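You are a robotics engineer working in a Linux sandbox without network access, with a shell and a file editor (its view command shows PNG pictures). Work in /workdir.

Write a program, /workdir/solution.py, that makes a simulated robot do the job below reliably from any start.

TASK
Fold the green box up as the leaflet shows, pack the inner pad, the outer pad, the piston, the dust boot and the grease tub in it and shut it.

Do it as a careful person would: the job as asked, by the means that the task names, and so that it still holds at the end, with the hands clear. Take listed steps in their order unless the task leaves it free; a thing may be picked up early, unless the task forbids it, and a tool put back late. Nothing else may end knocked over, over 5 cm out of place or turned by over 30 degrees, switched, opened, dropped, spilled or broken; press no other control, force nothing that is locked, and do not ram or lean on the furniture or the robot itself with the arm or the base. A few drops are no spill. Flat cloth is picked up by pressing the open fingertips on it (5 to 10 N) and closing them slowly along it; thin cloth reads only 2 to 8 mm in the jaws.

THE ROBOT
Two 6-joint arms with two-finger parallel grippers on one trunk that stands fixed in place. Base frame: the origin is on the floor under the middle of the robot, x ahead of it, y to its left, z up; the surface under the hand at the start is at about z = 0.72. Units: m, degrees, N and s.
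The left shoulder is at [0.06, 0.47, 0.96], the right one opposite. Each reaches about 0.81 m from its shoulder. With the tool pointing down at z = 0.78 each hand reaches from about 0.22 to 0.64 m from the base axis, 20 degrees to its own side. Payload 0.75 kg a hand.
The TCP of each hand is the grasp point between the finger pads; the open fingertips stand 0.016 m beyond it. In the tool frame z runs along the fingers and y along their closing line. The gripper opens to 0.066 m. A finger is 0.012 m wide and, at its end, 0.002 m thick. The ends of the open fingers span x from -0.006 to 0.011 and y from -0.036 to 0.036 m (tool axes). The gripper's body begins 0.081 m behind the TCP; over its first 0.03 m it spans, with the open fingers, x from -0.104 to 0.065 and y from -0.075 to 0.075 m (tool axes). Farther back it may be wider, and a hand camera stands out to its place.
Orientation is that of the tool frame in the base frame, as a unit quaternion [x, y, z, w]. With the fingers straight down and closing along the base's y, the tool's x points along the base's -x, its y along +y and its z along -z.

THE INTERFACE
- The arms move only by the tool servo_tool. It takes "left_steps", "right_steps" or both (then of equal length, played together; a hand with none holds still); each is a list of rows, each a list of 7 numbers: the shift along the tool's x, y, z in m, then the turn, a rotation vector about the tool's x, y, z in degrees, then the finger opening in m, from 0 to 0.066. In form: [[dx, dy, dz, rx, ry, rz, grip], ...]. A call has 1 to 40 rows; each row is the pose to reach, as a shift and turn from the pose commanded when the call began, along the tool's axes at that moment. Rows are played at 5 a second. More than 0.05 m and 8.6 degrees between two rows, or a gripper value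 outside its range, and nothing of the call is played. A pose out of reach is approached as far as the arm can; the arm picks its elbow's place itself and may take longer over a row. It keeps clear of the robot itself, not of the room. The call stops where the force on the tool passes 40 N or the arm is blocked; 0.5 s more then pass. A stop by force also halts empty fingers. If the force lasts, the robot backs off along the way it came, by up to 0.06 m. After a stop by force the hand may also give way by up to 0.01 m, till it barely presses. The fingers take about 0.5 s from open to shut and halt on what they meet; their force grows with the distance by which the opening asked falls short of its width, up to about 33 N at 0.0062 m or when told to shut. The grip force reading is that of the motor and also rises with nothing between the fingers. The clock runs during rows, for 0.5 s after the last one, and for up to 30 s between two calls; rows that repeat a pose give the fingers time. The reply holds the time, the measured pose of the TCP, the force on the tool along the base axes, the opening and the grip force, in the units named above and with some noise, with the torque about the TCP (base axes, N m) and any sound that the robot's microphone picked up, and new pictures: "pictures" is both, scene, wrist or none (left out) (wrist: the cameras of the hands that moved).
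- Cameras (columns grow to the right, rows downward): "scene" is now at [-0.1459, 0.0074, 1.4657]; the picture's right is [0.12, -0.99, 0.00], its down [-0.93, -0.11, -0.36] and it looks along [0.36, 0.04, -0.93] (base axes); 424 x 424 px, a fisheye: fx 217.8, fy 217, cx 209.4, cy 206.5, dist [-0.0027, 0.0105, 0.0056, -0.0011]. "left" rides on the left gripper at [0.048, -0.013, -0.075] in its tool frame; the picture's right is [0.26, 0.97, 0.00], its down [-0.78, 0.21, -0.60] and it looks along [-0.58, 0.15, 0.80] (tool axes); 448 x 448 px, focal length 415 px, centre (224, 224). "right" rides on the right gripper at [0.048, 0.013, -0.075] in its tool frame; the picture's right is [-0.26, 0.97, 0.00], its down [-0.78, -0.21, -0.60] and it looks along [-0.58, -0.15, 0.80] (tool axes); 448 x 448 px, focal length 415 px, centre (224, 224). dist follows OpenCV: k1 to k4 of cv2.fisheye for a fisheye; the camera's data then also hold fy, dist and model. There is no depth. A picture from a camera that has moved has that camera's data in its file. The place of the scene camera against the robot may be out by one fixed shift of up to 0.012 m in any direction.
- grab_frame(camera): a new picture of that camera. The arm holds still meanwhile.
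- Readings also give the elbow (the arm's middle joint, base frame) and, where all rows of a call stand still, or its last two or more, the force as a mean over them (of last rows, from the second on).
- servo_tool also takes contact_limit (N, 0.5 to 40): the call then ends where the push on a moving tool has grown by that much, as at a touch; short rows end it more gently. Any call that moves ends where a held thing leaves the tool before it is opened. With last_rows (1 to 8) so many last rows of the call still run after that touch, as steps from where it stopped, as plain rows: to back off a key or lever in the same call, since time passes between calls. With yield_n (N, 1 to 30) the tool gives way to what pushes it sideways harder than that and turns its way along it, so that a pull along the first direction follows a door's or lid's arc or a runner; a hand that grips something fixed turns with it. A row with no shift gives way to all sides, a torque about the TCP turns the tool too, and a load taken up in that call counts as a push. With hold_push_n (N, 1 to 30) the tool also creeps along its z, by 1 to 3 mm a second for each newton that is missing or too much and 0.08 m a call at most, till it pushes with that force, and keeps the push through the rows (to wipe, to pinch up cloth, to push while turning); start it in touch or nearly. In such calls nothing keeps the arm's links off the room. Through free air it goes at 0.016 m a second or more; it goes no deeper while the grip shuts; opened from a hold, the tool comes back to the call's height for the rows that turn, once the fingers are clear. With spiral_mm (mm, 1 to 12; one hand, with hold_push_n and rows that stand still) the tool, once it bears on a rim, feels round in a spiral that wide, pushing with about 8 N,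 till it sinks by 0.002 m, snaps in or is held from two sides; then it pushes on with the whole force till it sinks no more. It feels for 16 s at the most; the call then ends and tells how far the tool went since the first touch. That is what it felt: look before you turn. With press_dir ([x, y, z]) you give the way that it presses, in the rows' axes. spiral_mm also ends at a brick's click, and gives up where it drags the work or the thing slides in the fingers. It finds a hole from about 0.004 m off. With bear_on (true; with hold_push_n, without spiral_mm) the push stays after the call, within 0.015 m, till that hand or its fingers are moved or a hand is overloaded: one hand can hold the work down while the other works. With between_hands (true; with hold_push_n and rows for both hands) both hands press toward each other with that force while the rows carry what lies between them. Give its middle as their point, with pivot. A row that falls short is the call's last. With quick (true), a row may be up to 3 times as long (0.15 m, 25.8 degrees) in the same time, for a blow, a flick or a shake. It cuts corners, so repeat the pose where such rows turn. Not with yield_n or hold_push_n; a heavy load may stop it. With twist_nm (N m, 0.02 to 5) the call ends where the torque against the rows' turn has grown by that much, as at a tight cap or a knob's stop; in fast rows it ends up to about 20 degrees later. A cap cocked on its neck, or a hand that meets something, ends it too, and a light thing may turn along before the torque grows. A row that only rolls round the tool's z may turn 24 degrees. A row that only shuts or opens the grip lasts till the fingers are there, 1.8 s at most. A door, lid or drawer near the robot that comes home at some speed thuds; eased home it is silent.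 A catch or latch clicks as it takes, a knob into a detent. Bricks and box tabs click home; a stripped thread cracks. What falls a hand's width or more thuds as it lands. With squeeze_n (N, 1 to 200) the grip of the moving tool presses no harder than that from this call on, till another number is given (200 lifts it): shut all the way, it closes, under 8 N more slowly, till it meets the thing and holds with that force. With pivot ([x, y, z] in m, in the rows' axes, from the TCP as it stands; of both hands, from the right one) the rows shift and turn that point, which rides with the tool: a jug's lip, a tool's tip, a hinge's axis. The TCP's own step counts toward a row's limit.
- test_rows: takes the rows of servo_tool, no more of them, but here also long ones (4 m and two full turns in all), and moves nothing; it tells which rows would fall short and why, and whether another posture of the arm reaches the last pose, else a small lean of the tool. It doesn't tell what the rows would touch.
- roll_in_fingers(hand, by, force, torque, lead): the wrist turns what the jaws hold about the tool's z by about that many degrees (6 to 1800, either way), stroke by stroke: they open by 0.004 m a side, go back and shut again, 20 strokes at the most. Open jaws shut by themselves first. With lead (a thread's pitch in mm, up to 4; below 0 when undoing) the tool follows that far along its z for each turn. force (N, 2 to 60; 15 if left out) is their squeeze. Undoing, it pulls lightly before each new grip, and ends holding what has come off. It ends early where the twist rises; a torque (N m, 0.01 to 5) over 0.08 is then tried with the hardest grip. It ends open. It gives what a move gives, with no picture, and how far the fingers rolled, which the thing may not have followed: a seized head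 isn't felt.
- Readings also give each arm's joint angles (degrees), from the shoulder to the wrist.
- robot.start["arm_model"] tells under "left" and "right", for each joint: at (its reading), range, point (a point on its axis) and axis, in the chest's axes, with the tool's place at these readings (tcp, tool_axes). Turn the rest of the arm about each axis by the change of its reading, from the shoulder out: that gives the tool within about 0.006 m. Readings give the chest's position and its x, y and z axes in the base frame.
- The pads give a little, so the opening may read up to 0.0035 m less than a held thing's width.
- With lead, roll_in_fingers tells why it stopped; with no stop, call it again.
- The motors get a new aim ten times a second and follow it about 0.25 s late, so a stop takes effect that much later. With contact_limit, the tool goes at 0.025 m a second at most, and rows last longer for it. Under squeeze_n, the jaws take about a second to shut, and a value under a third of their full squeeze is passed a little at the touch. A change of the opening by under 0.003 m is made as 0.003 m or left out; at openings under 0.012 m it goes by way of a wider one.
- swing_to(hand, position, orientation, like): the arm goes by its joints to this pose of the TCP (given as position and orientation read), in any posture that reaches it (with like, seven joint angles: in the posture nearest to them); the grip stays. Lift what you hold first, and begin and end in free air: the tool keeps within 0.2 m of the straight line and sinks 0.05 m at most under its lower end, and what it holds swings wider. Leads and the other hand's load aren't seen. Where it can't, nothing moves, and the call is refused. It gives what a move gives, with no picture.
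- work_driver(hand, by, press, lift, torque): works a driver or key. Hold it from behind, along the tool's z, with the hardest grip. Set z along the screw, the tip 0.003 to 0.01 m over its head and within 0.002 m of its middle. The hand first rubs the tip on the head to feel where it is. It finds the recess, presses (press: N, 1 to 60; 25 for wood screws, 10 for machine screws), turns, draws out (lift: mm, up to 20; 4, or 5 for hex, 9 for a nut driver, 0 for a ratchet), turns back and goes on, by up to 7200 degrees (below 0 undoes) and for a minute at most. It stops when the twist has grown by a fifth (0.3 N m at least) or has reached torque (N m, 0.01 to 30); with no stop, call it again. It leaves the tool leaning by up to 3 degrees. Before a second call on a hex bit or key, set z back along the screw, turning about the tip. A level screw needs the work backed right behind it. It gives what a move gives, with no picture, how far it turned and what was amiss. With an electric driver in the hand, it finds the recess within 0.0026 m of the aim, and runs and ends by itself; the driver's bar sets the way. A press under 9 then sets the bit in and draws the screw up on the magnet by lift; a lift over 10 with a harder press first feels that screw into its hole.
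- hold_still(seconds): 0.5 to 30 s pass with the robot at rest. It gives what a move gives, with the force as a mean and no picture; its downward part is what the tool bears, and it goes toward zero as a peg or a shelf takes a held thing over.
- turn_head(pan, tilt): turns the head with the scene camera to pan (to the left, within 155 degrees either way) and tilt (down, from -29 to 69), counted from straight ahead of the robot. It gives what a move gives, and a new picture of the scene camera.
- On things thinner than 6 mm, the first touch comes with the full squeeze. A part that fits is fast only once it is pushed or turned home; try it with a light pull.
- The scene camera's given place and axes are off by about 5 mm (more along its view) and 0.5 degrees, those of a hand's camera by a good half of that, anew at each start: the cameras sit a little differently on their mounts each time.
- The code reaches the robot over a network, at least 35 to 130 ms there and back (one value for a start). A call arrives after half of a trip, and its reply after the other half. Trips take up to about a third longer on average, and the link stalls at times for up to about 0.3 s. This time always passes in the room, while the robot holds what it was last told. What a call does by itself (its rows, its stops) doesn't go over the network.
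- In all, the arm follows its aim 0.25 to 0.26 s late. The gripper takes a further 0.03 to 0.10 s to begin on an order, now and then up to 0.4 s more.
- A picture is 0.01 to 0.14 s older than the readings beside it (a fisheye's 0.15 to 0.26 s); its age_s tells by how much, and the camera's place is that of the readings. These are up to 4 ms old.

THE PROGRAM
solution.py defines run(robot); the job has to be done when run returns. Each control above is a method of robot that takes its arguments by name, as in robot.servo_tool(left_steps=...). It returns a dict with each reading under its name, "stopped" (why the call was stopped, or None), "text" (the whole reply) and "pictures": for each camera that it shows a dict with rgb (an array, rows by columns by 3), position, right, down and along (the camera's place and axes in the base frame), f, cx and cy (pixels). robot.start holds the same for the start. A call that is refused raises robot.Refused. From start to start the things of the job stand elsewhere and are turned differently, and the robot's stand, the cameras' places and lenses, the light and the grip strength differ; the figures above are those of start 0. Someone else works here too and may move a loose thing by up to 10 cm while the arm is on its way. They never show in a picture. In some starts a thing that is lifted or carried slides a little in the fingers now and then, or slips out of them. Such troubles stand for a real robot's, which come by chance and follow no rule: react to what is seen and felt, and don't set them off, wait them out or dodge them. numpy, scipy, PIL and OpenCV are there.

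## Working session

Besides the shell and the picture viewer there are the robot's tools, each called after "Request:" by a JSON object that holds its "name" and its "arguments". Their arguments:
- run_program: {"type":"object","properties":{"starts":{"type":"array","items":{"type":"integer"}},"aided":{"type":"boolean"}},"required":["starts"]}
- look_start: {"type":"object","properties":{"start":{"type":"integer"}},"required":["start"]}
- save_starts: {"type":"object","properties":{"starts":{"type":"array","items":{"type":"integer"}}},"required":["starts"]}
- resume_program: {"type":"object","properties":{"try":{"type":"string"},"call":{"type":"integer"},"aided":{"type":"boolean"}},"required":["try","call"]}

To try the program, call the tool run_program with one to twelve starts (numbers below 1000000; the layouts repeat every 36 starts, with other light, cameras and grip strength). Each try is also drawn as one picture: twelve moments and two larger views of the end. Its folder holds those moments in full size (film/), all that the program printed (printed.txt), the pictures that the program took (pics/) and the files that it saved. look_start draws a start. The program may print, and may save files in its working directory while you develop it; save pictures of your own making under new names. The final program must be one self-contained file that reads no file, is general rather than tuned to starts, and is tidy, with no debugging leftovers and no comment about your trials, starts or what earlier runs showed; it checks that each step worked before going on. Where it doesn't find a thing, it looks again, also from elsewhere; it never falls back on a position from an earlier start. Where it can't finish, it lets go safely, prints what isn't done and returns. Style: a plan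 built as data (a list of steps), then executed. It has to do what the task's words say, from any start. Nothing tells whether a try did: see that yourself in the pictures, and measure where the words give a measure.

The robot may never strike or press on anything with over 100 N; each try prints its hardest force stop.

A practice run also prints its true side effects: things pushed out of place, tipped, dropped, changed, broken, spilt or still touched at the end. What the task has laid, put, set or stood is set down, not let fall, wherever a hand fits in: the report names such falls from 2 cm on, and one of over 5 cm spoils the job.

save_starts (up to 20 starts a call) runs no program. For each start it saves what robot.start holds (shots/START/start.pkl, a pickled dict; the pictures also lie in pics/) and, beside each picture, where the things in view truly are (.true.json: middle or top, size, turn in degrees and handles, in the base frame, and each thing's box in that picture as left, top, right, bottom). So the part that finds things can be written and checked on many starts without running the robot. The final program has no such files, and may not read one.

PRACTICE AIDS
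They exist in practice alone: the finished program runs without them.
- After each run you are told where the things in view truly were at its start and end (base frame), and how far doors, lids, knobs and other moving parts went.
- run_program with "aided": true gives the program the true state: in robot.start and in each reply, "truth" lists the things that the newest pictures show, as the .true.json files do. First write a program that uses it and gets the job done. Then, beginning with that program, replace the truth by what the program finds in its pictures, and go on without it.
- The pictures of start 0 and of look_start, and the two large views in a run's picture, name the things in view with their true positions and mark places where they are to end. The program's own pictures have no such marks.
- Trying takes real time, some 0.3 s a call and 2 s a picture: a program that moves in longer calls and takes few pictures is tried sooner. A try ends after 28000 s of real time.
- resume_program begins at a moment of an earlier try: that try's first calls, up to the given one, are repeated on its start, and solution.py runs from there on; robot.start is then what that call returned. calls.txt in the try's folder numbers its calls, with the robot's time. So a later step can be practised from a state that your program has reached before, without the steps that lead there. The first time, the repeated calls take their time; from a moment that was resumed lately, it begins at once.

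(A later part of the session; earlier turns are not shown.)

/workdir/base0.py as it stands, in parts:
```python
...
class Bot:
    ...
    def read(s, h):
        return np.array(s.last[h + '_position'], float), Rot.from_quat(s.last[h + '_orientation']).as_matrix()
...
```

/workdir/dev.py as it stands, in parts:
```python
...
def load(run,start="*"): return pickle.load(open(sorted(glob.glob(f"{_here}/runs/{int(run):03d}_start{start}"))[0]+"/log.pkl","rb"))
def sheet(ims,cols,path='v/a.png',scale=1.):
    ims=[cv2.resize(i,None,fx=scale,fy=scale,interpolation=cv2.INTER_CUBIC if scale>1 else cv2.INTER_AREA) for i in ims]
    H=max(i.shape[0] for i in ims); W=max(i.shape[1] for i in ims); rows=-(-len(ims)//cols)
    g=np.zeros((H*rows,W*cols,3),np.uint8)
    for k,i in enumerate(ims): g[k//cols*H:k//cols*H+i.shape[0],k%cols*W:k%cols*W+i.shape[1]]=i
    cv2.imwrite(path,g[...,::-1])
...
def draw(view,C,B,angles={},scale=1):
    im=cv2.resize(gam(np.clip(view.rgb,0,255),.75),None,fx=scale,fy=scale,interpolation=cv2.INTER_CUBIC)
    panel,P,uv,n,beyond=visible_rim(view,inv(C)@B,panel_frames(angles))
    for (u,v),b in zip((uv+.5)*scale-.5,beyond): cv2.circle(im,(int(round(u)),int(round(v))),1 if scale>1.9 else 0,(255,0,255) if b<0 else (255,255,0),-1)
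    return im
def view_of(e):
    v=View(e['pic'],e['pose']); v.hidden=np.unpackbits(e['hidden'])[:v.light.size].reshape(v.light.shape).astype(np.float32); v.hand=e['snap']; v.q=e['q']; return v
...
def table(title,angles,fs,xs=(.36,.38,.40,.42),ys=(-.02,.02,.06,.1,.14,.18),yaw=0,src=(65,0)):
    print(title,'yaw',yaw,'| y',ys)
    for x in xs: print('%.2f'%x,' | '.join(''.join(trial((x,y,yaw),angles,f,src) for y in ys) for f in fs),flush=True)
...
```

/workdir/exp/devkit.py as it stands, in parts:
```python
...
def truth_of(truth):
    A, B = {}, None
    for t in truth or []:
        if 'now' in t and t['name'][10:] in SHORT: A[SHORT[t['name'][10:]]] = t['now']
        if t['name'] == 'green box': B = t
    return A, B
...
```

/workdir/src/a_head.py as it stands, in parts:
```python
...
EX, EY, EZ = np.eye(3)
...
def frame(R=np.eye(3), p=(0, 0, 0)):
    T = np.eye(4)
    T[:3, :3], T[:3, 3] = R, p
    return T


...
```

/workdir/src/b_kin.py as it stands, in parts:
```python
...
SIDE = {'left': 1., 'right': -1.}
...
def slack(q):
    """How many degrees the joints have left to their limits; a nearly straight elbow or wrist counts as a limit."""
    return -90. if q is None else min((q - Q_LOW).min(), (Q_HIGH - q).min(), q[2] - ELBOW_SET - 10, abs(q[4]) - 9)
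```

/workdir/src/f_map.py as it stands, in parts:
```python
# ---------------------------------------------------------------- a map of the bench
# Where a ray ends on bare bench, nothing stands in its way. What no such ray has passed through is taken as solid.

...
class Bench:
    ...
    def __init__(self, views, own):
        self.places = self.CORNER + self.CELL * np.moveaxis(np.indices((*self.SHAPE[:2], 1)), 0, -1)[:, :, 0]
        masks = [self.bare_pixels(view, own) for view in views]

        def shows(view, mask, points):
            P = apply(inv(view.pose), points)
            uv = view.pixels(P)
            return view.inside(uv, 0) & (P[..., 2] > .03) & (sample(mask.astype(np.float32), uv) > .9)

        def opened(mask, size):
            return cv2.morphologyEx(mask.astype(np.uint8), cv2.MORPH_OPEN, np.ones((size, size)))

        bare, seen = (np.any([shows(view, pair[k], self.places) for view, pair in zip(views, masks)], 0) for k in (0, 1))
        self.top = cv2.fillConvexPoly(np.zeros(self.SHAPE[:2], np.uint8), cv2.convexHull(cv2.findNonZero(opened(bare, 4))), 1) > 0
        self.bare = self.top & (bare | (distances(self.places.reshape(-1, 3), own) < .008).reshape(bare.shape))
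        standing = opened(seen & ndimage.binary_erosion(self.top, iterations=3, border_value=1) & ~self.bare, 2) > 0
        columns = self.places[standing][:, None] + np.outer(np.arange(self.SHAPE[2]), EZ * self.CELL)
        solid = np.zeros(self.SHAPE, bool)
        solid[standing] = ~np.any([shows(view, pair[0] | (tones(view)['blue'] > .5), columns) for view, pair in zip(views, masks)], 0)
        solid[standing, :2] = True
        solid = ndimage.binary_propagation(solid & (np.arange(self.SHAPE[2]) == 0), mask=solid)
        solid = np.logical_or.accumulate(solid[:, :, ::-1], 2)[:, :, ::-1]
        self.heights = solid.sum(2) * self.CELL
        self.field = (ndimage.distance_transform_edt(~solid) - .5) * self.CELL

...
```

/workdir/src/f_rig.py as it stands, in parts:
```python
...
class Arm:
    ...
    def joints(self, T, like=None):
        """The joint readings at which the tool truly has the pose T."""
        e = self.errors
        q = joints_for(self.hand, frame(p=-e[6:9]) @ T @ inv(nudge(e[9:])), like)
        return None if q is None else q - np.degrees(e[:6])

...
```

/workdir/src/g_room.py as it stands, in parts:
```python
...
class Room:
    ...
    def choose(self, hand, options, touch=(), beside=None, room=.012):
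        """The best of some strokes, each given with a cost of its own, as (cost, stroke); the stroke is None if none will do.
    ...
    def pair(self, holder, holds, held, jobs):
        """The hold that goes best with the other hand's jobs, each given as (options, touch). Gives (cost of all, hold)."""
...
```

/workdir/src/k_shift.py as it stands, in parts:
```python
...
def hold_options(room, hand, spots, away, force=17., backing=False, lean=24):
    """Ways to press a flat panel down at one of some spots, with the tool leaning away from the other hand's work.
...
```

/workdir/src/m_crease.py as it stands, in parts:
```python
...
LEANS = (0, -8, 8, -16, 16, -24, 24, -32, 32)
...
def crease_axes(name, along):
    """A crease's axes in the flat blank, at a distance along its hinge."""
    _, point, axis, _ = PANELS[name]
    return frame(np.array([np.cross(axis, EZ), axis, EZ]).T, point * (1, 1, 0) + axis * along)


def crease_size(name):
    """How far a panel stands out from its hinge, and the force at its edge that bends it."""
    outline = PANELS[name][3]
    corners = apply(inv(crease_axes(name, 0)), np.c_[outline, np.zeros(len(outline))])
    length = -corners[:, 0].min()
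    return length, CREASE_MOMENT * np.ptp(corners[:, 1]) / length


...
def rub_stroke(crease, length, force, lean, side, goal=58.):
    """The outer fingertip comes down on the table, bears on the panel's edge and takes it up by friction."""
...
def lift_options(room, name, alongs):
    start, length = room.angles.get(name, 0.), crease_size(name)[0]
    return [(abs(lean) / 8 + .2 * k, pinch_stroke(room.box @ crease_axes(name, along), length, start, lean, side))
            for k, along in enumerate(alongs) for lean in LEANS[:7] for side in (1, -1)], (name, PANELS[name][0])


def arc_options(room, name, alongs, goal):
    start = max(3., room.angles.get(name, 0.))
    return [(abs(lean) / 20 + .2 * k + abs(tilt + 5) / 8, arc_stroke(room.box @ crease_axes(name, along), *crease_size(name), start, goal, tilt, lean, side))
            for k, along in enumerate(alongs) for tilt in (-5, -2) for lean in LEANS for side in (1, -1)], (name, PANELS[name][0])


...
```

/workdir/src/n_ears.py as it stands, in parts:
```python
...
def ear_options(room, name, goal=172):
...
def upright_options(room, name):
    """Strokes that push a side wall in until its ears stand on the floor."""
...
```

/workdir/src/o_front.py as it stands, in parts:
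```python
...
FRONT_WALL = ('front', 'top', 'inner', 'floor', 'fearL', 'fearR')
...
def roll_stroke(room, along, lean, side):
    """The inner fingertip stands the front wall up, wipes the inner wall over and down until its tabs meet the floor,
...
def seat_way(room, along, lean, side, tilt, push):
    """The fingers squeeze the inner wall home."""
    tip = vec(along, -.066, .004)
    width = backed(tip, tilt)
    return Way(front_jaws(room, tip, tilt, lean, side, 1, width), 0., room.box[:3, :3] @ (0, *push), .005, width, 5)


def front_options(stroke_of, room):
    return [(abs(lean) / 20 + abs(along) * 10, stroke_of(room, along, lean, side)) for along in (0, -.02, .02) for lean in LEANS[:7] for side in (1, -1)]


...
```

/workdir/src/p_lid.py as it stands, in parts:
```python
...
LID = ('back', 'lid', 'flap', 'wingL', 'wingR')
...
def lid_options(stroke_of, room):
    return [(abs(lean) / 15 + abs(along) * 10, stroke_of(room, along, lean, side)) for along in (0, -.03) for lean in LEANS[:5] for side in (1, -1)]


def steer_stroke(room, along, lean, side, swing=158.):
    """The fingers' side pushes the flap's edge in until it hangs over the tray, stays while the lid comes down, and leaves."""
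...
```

View /workdir/v/a.png

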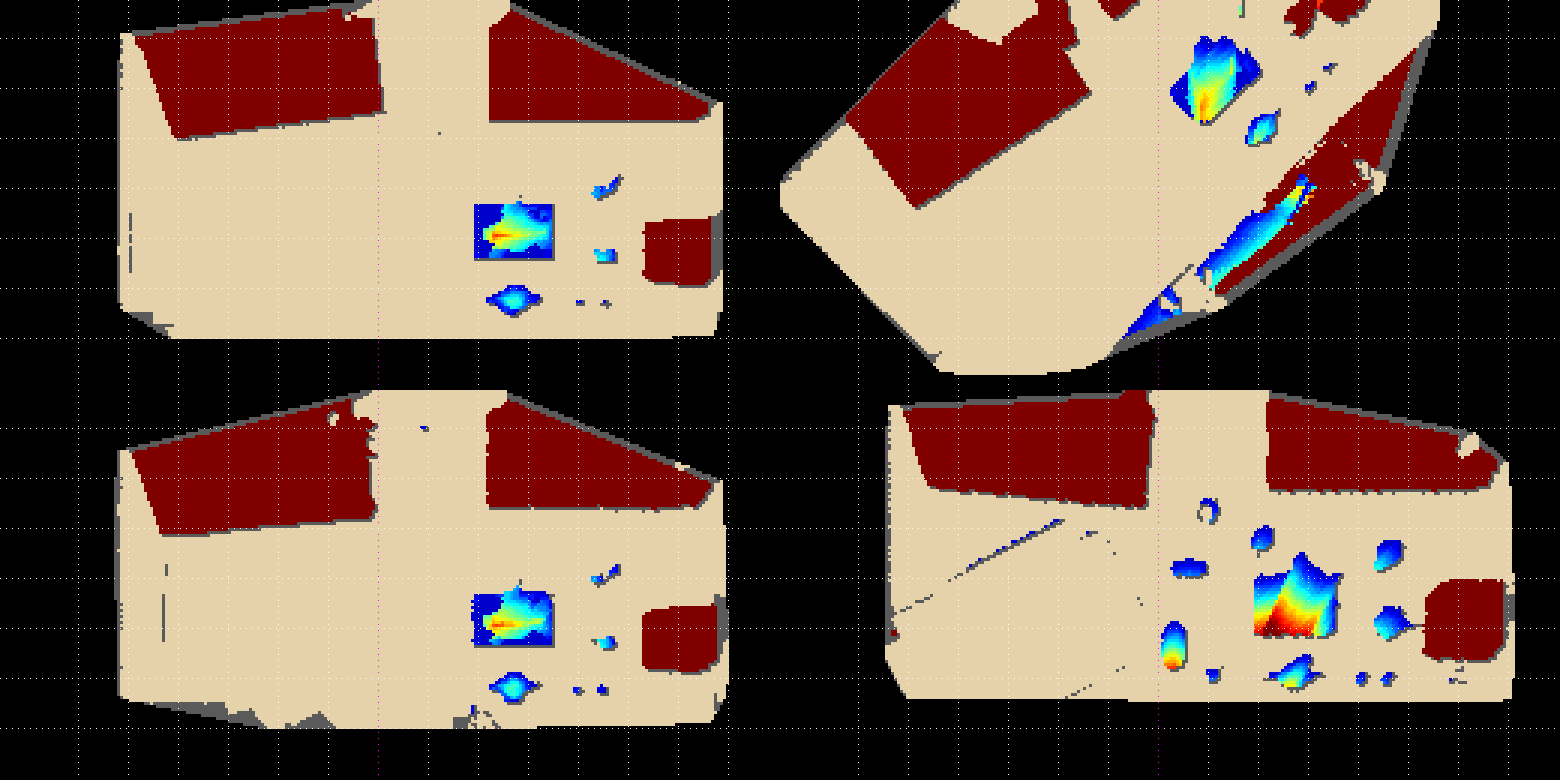

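```bash
cd /workdir && python3 - <<'E'
s=open('src/f_map.py').read()
s=s.replace("""        self.top = cv2.fillConvexPoly(np.zeros(self.SHAPE[:2], np.uint8), cv2.convexHull(cv2.findNonZero(opened(bare, 4))), 1) > 0
""","""        patches = ndimage.label(opened(bare, 6))[0]
        largest = (patches == np.bincount(patches.ravel())[1:].argmax() + 1).astype(np.uint8)
        self.top = cv2.fillConvexPoly(np.zeros_like(largest), cv2.convexHull(cv2.findNonZero(largest)), 1) > 0
""")
s=s.replace("""        solid = np.logical_or""","""        things, count = ndimage.label(standing)
        widths = 2 * ndimage.maximum(ndimage.distance_transform_edt(standing), things, np.arange(count + 1))
        solid &= np.arange(self.SHAPE[2]) < (1.3 * widths + 3)[things][:, :, None]
        solid = np.logical_or""")
s=s.replace("What no such ray has passed through is taken as solid.","What no such ray has passed through is taken as solid,\n# up to a height not much over its width.")
open('src/f_map.py','w').write(s)
E
cat > /tmp/t1.py <<'E'
import sys; sys.path.insert(0,'/workdir')
from dev import *
UP=dict(sideL=90,sideR=90,fearL=90,fearR=90,bearL=90,bearR=90)
def lift(room):
    crease = room.box @ frame(p=(0, -.0034, 0)) @ crease_axes('top', 0)
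    return room.choose('right',[(abs(lean) / 8, rub_stroke(crease, .0482, crease_size('inner')[1], lean, side)) for lean in LEANS[:7] for side in (1, -1)],FRONT_WALL)[0]
def scoop(room):
    room.angles.update(top=16,inner=3); return room.choose('right',front_options(scoop_stroke,room),FRONT_WALL)[0]
def roll(room):
    room.angles.update(front=35,top=15,inner=3)
    return room.choose('right',[(abs(lean) / 20 + abs(along) * 10, roll_stroke(room, along, lean, side) + [seat_way(room, along, lean, side, tilt, (2, -3)) for tilt in (-12, -5)])
               for along in (0, -.02, .02) for lean in LEANS[:7] for side in (1, -1)],FRONT_WALL)[0]
if __name__=='__main__':
  for yaw in map(int,sys.argv[1:]): table('lift|scoop|roll',UP,[lift,scoop,roll],xs=(.33,.36,.39,.42),ys=(0,.03,.06,.09,.12,.15),yaw=yaw)
E
(time python3 /tmp/t1.py 0) > /tmp/o1 2>&1 & python3 /tmp/t1.py -20 > /tmp/o2 2>&1; wait; cat /tmp/o1 /tmp/o2
```

```text
lift|scoop|roll yaw 0 | y (0, 0.03, 0.06, 0.09, 0.12, 0.15)
0.33   0.0  0.0  0.0  0.0  0.9  2.9 |   -    -    2.1  0.0  0.2  0.2 |   2.1  4.8  1.3  -    -    -  
0.36   -    0.0  0.0  0.2  1.9  4.0 |   -    -    2.7  0.0  0.0  0.0 |   6.6  5.6  2.3  -    -    -  
0.39   -    0.0  0.0  1.3  3.0  5.1 |   -    -    -    2.0  0.0  0.0 |   -    -    -    -    -    -  
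0.42   -    0.0  0.8  2.3  4.0  -   |   -    -    3.4  0.6  0.0  0.0 |   -    -    -    -    -    -  

real	0m7.151s
user	0m7.046s
sys	0m0.100s
lift|scoop|roll yaw -20 | y (0, 0.03, 0.06, 0.09, 0.12, 0.15)
0.33   0.0  0.1  0.1  0.1  0.5  -   |   -    4.2  1.6  0.8  0.8  0.9 |   4.2  1.9  2.3  -    -    -  
0.36   0.0  0.0  0.1  0.1  1.3  -   |   -    -    2.0  0.8  0.8  0.8 |   5.0  2.0  -    -    -    -  
0.39   0.0  0.0  0.0  0.5  3.1  -   |   -    -    -    0.8  0.8  0.8 |   -    -    -    -    -    -  
0.42   2.6  0.0  0.1  1.7  -    -   |   -    4.3  3.5  0.6  0.8  0.8 |   6.2  5.6  -    -    -    -  
```

```bash
cd /workdir && cat > /tmp/t2.py <<'E'
import sys; sys.path.insert(0,'/workdir'); sys.path.insert(0,'/tmp')
from t1 import *
for yaw in map(int,sys.argv[1:]): table('scoop|roll',UP,[scoop,roll],xs=(.30,.315,.33,.345,.36),ys=(.02,.035,.05,.065,.08,.095,.11),yaw=yaw)
E
python3 /tmp/t2.py 0 10 20 > /tmp/o1 2>&1 & python3 /tmp/t2.py -10 -20 -30 > /tmp/o2 2>&1; wait; cat /tmp/o1 /tmp/o2; grep -h "^roll\|^front wall\|^inner wall" runs/057*/printed.txt runs/051*/printed.txt
```

```text
scoop|roll yaw 0 | y (0.02, 0.035, 0.05, 0.065, 0.08, 0.095, 0.11)
0.30   -    -    3.5  0.4  0.3  0.4  0.4 |   3.4  2.3  0.6  1.1  1.7  -    -  
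0.32   -    -    4.7  0.4  0.2  0.2  0.3 |   3.0  1.4  0.8  1.2  2.1  -    -  
0.33   -    -    4.8  0.6  0.0  0.1  0.2 |   2.7  4.2  0.8  1.6  2.6  -    -  
0.34   -    -    -    0.4  0.2  0.0  0.0 |   5.2  4.6  1.3  2.0  -    -    -  
0.36   -    -    -    1.6  0.2  0.0  0.0 |   5.7  5.1  1.6  2.7  -    -    -  
scoop|roll yaw 10 | y (0.02, 0.035, 0.05, 0.065, 0.08, 0.095, 0.11)
0.30   6.7  -    1.8  0.2  0.0  0.0  0.0 |   3.1  0.3  0.2  0.8  1.5  1.9  -  
0.32   -    -    2.8  1.0  0.2  0.0  0.0 |   4.3  1.7  1.7  1.7  1.7  2.2  -  
0.33   -    -    4.7  3.5  1.1  0.2  0.0 |   4.6  3.0  3.7  3.4  1.7  2.6  -  
0.34   -    -    6.0  1.9  2.5  0.8  0.0 |   -    -    -    -    4.4  -    -  
0.36   -    -    6.1  1.3  1.0  0.6  0.0 |   -    -    -    -    -    -    -  
scoop|roll yaw 20 | y (0.02, 0.035, 0.05, 0.065, 0.08, 0.095, 0.11)
0.30   -    -    1.8  1.8  0.6  0.0  0.0 |   5.3  7.0  -    6.1  2.7  1.6  2.4
0.32   -    -    1.9  1.0  0.6  0.0  0.0 |   -    -    -    -    6.6  2.9  2.3
0.33   6.8  4.3  1.9  0.6  0.2  0.0  0.0 |   -    -    -    6.3  5.6  5.2  2.4
0.34   3.3  3.2  1.6  0.2  0.2  0.0  0.0 |   -    6.7  4.5  6.3  3.2  4.3  2.8
0.36   2.9  1.8  0.6  0.0  0.0  0.0  0.0 |   -    -    3.7  2.4  4.9  3.0  3.2
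scoop|roll yaw -10 | y (0.02, 0.035, 0.05, 0.065, 0.08, 0.095, 0.11)
0.30   -    -    4.6  0.5  0.6  0.6  0.8 |   3.5  2.9  1.2  2.0  6.5  -    -  
0.32   -    -    4.0  0.8  0.4  0.5  0.6 |   3.0  2.4  1.4  2.0  -    -    -  
0.33   -    -    4.3  0.6  0.4  0.4  0.4 |   2.4  1.7  1.8  1.9  -    -    -  
0.34   -    -    4.6  2.1  0.4  0.4  0.4 |   4.2  2.3  2.2  2.1  -    -    -  
0.36   -    -    -    3.5  0.4  0.4  0.4 |   4.0  3.5  1.8  -    -    -    -  
scoop|roll yaw -20 | y (0.02, 0.035, 0.05, 0.065, 0.08, 0.095, 0.11)
0.30   -    -    3.1  1.0  1.0  1.0  1.0 |   3.8  3.3  2.3  3.0  -    -    -  
0.32   -    4.9  2.0  2.0  1.0  1.0  1.0 |   2.3  2.3  2.0  2.4  -    -    -  
0.33   -    3.8  2.0  0.8  0.8  0.8  0.8 |   2.5  1.9  2.0  2.6  -    -    -  
0.34   -    3.8  2.1  1.0  0.8  0.8  0.8 |   3.7  2.4  2.2  -    -    -    -  
0.36   -    5.6  1.9  1.6  1.0  0.8  0.8 |   4.0  1.9  2.6  -    -    -    -  
scoop|roll yaw -30 | y (0.02, 0.035, 0.05, 0.065, 0.08, 0.095, 0.11)
0.30   -    -    -    -    -    -    -   |   -    -    -    -    -    -    -  
0.32   -    -    -    -    -    -    -   |   5.8  6.2  6.8  7.4  -    -    -  
0.33   5.3  5.5  3.2  1.4  1.4  1.4  1.4 |   4.7  4.8  5.4  6.1  -    -    -  
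0.34   -    3.7  1.2  1.2  1.2  1.2  1.2 |   2.5  2.2  2.9  -    -    -    -  
0.36   4.4  2.2  1.5  1.7  1.2  1.2  1.2 |   1.7  2.4  3.2  -    -    -    -  
front wall right [ 0.03  0.59 -0.81] cost 0.04 slack 19 gap 42 q [ 29.  23. 117.  62.  33. -18.]
roll right [ 0.03  0.57 -0.82] cost 0.90 slack 12 gap 11 q [ 28.  19. 124.  63.  33. -21.]
inner wall right [ 0.    0.07 -1.  ] cost 0.03 slack 24 gap 54 q [44. 32. 94.  4. 50. 46.]
front wall right [ 0.03  0.59 -0.81] cost 0.24 slack 15 gap 42 q [ 30.  21. 121.  65.  31. -20.]
inner wall right [ 0.03  0.57 -0.82] cost 0.04 slack 16 gap 19 q [ 27.  24. 119.  63.  33. -22.]
```

```bash
cd /workdir && cat > /tmp/t3.py <<'E'
import sys; sys.path.insert(0,'/workdir'); sys.path.insert(0,'/tmp')
from t1 import *
def earf(holder,name):
    def f(room):
        s, t = (-1 if name[-1] == 'L' else 1), SIDE[holder]
        room.angles['side'+name[-1]]=84
        if name[0]=='f': room.angles['bear'+name[-1]]=90
        H=hold_options(room, holder, [(s * .1045, t * y) for y in (.055, .04, .028, .015)], t * EY, backing=True)
        return room.pair(holder,H,('floor','sideL','sideR'),[ear_options(room, name)])[0]
    return f
def nudge_(holder,name):
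    def f(room):
        t=SIDE[holder]; room.angles.update({'fear'+name[-1]:90,'bear'+name[-1]:90})
        return room.pair(holder,hold_options(room, holder, [(0, .04 * t), (0, 0)], t * EY),('floor',),[upright_options(room, name)])[0]
    return f
def cre(holder,panel,spots,away,name,alongs,goal):
    def f(room):
        return room.pair(holder,hold_options(room, holder, spots, away),(panel,),[lift_options(room, name, alongs), arc_options(room, name, alongs, goal)])[0]
    return f
S=dict(sideL=84,sideR=84)
if __name__=='__main__':
  if sys.argv[1]=='a':
    table('bearR|fearR|nudge',{**S,'fearL':90,'bearL':90},[earf('right','bearR'),earf('left','fearR'),nudge_('left','sideR')],xs=(.315,.33,.345,.36),ys=(.02,.035,.05,.065))
    table('sideR',{},[cre('right','floor',[(-.04,-.055)],-EY,'sideR',(-.05,-.03),154)],xs=(.35,.37,.39),ys=(.06,.08,.1,.12))
  else:
    table('bearL|fearL|nudge',S,[earf('right','bearL'),earf('left','fearL'),nudge_('left','sideL')],xs=(.40,.415,.43,.445),ys=(.02,.035,.05,.065,.08))
    table('sideL',{'sideR':90},[cre('right','floor',[(.02,-.05)],-EY,'sideL',(.05,.03),154)],xs=(.40,.415,.43),ys=(.04,.06,.08,.1))
E
(time python3 /tmp/t3.py a) > /tmp/o1 2>&1 & python3 /tmp/t3.py b > /tmp/o2 2>&1; wait; cat /tmp/o1 /tmp/o2
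```

```text
bearR|fearR|nudge yaw 0 | y (0.02, 0.035, 0.05, 0.065)
0.32   2.8  3.0  3.3  3.8 |   3.0  3.0  3.0  3.0 |   2.1  2.3  3.0  3.7
0.33   2.9  3.3  3.7  4.2 |   3.0  3.0  3.0  3.5 |   2.1  2.8  3.6  4.3
0.34   3.3  3.6  4.1  4.7 |   3.0  3.0  3.5  3.5 |   2.7  3.4  4.1  4.8
0.36   3.8  4.1  4.7  5.3 |   3.1  3.5  3.6  4.0 |   3.5  4.2  4.9  7.8
sideR yaw 0 | y (0.06, 0.08, 0.1, 0.12)
0.35   1.2  0.4  0.1  0.1
0.37   2.5  1.5  0.7  0.1
0.39   4.0  2.9  1.8  1.0

real	0m47.150s
user	0m46.582s
sys	0m0.091s
bearL|fearL|nudge yaw 0 | y (0.02, 0.035, 0.05, 0.065, 0.08)
0.40   3.8  3.8  3.8  3.8  3.8 |   4.0  4.0  4.0  4.0  4.0 |   1.1  1.1  1.1  1.1  1.1
0.41   3.7  3.7  3.7  3.7  3.7 |   4.0  4.0  4.0  4.0  4.0 |   0.1  0.1  0.1  0.1  0.1
0.43   3.7  3.7  3.6  3.4  3.8 |   3.9  4.0  4.0  4.0  4.0 |   0.1  0.1  0.1  0.1  0.1
0.45   3.6  3.5  3.4  3.6  4.2 |   3.9  3.9  3.9  4.0  4.0 |   0.1  0.1  0.1  0.1  0.4
sideL yaw 0 | y (0.04, 0.06, 0.08, 0.1)
0.40   0.6  0.6  0.8  1.5
0.41   0.1  0.3  0.8  1.4
0.43   0.2  0.7  1.3  1.9
```

```bash
cd /workdir && cat > /tmp/t4.py <<'E'
import sys; sys.path.insert(0,'/workdir'); sys.path.insert(0,'/tmp')
from t3 import *
TRAY={**UP,'front':90,'top':80,'inner':100}
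def ridge(room): return room.choose('right', lid_options(ridge_stroke, room), FRONT_WALL)[0]
def llift(room): return room.choose('left', lid_options(lid_lift_stroke, room), LID)[0]
def swing(room):
    room.angles.update(back=16,lid=3)
    return room.choose('left',[(c,p[0]) for c,p in lid_options(swing_stroke, room) if min(slack(room.rig.arm['left'].joints(w.pose)) for w in sum(p, [])) > 8],LID)[0]
def steer(room):
    room.angles.update(back=90,lid=68)
    return room.choose('right',[(abs(lean) / 15, steer_stroke(room, 0, lean, side)) for lean in LEANS[:5] for side in (1, -1)], LID + FRONT_WALL)[0]
if __name__=='__main__':
  if sys.argv[1]=='a':
    table('wingL|wingR|flap',TRAY,[cre('right','lid',sp,-EY,n,al,g) for n,sp,al,g in (('wingL', [(.04,.18),(0,.18)], (.03,.015), 152), ('wingR', [(-.04,.185),(0,.185)], (-.03,-.015), 152), ('flap', [(-.06,.185),(-.03,.185)], (.06,.03), 125))],xs=(.38,.395,.41),ys=(-.1,-.08,-.06,-.04))
  else:
    table('ridge|lift|swing|steer',{**TRAY,'wingL':90,'wingR':90,'flap':60},[ridge,llift,swing,steer],xs=(.32,.35,.38,.41),ys=(-.08,-.05,-.02,.01,.04,.07))
E
(time python3 /tmp/t4.py a) > /tmp/o1 2>&1 & python3 /tmp/t4.py b > /tmp/o2 2>&1; wait; cat /tmp/o1 /tmp/o2
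```

```text
wingL|wingR|flap yaw 0 | y (-0.1, -0.08, -0.06, -0.04)
0.38   8.3  9.1 10.2  -   |   3.1  3.3  4.0  -   |   0.6  1.4  2.2  3.7
0.40   3.0  4.2  7.3  -   |   4.2  4.4  4.6  -   |   1.4  1.7  2.6  4.1
0.41   3.5  4.4  -    -   |   5.7  5.7  6.0  -   |   2.3  2.5  3.6  -  

real	0m56.332s
user	0m56.199s
sys	0m0.096s
ridge|lift|swing|steer yaw 0 | y (-0.08, -0.05, -0.02, 0.01, 0.04, 0.07)
0.32   0.9  0.4  0.0  0.0  0.0  0.0 |   0.2  0.0  0.0  0.0  0.0  0.0 |   0.0  0.0  0.0  0.0  0.0  0.0 |   0.1  0.1  0.1  0.1  0.0  0.0
0.35   1.4  0.9  0.3  0.1  0.1  0.0 |   0.0  0.0  0.0  0.0  0.0  0.0 |   0.0  0.0  0.0  0.0  0.0  0.0 |   0.2  0.1  0.1  0.1  0.0  0.0
0.38   -    4.7  1.1  0.4  0.1  0.1 |   0.0  0.0  0.0  0.0  0.0  0.0 |   0.0  0.0  0.0  0.0  0.0  0.0 |   -    0.7  0.6  0.1  0.0  0.0
0.41   -    -    -    1.6  0.1  0.1 |   0.0  0.0  0.0  0.0  0.0  0.0 |   0.0  0.0  0.0  0.0  0.0  0.0 |   -    1.4  1.1  0.1  0.0  0.0
```

```bash
cd /workdir
cat > /tmp/b1.py <<'E'
import sys; sys.path.insert(0,'/workdir')
from dev import *
D=[]
for r in (50,51,57,59,60,63):
    L=load(r)
    for i,e in enumerate(L):
        if 'snap' in e:
            st=pickle.loads([x for x in L[:i] if 'reply' in x][-1]['state']); nx=[x for x in L[i:] if 'reply' in x]
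            A={**st['angles'],**truth_of(e['truth'])[0]}
            D.append((r,e,st['box'],A))
pickle.dump(D,open('/tmp/boxpics.pkl','wb'))
H=[k for k,d in enumerate(D) if d[1]['snap']!='scene']; print(len(D),[(k,D[k][0]) for k in H])
idx=[H[k] for k in np.linspace(1,len(H)-1,9).astype(int)]+[k for k,d in enumerate(D) if d[1]['snap']=='scene'][-1:]
sheet([draw(view_of(D[k][1]),D[k][1]['pose'],D[k][2],D[k][3]) for k in idx],5,scale=.8); print(idx)
E
python3 /tmp/b1.py
```

```text
Traceback (most recent call last):
  File "/tmp/b1.py", line 9, in <module>
    A={**st['angles'],**truth_of(e['truth'])[0]}
         ~~^^^^^^^^^^
TypeError: 'NoneType' object is not subscriptable
```

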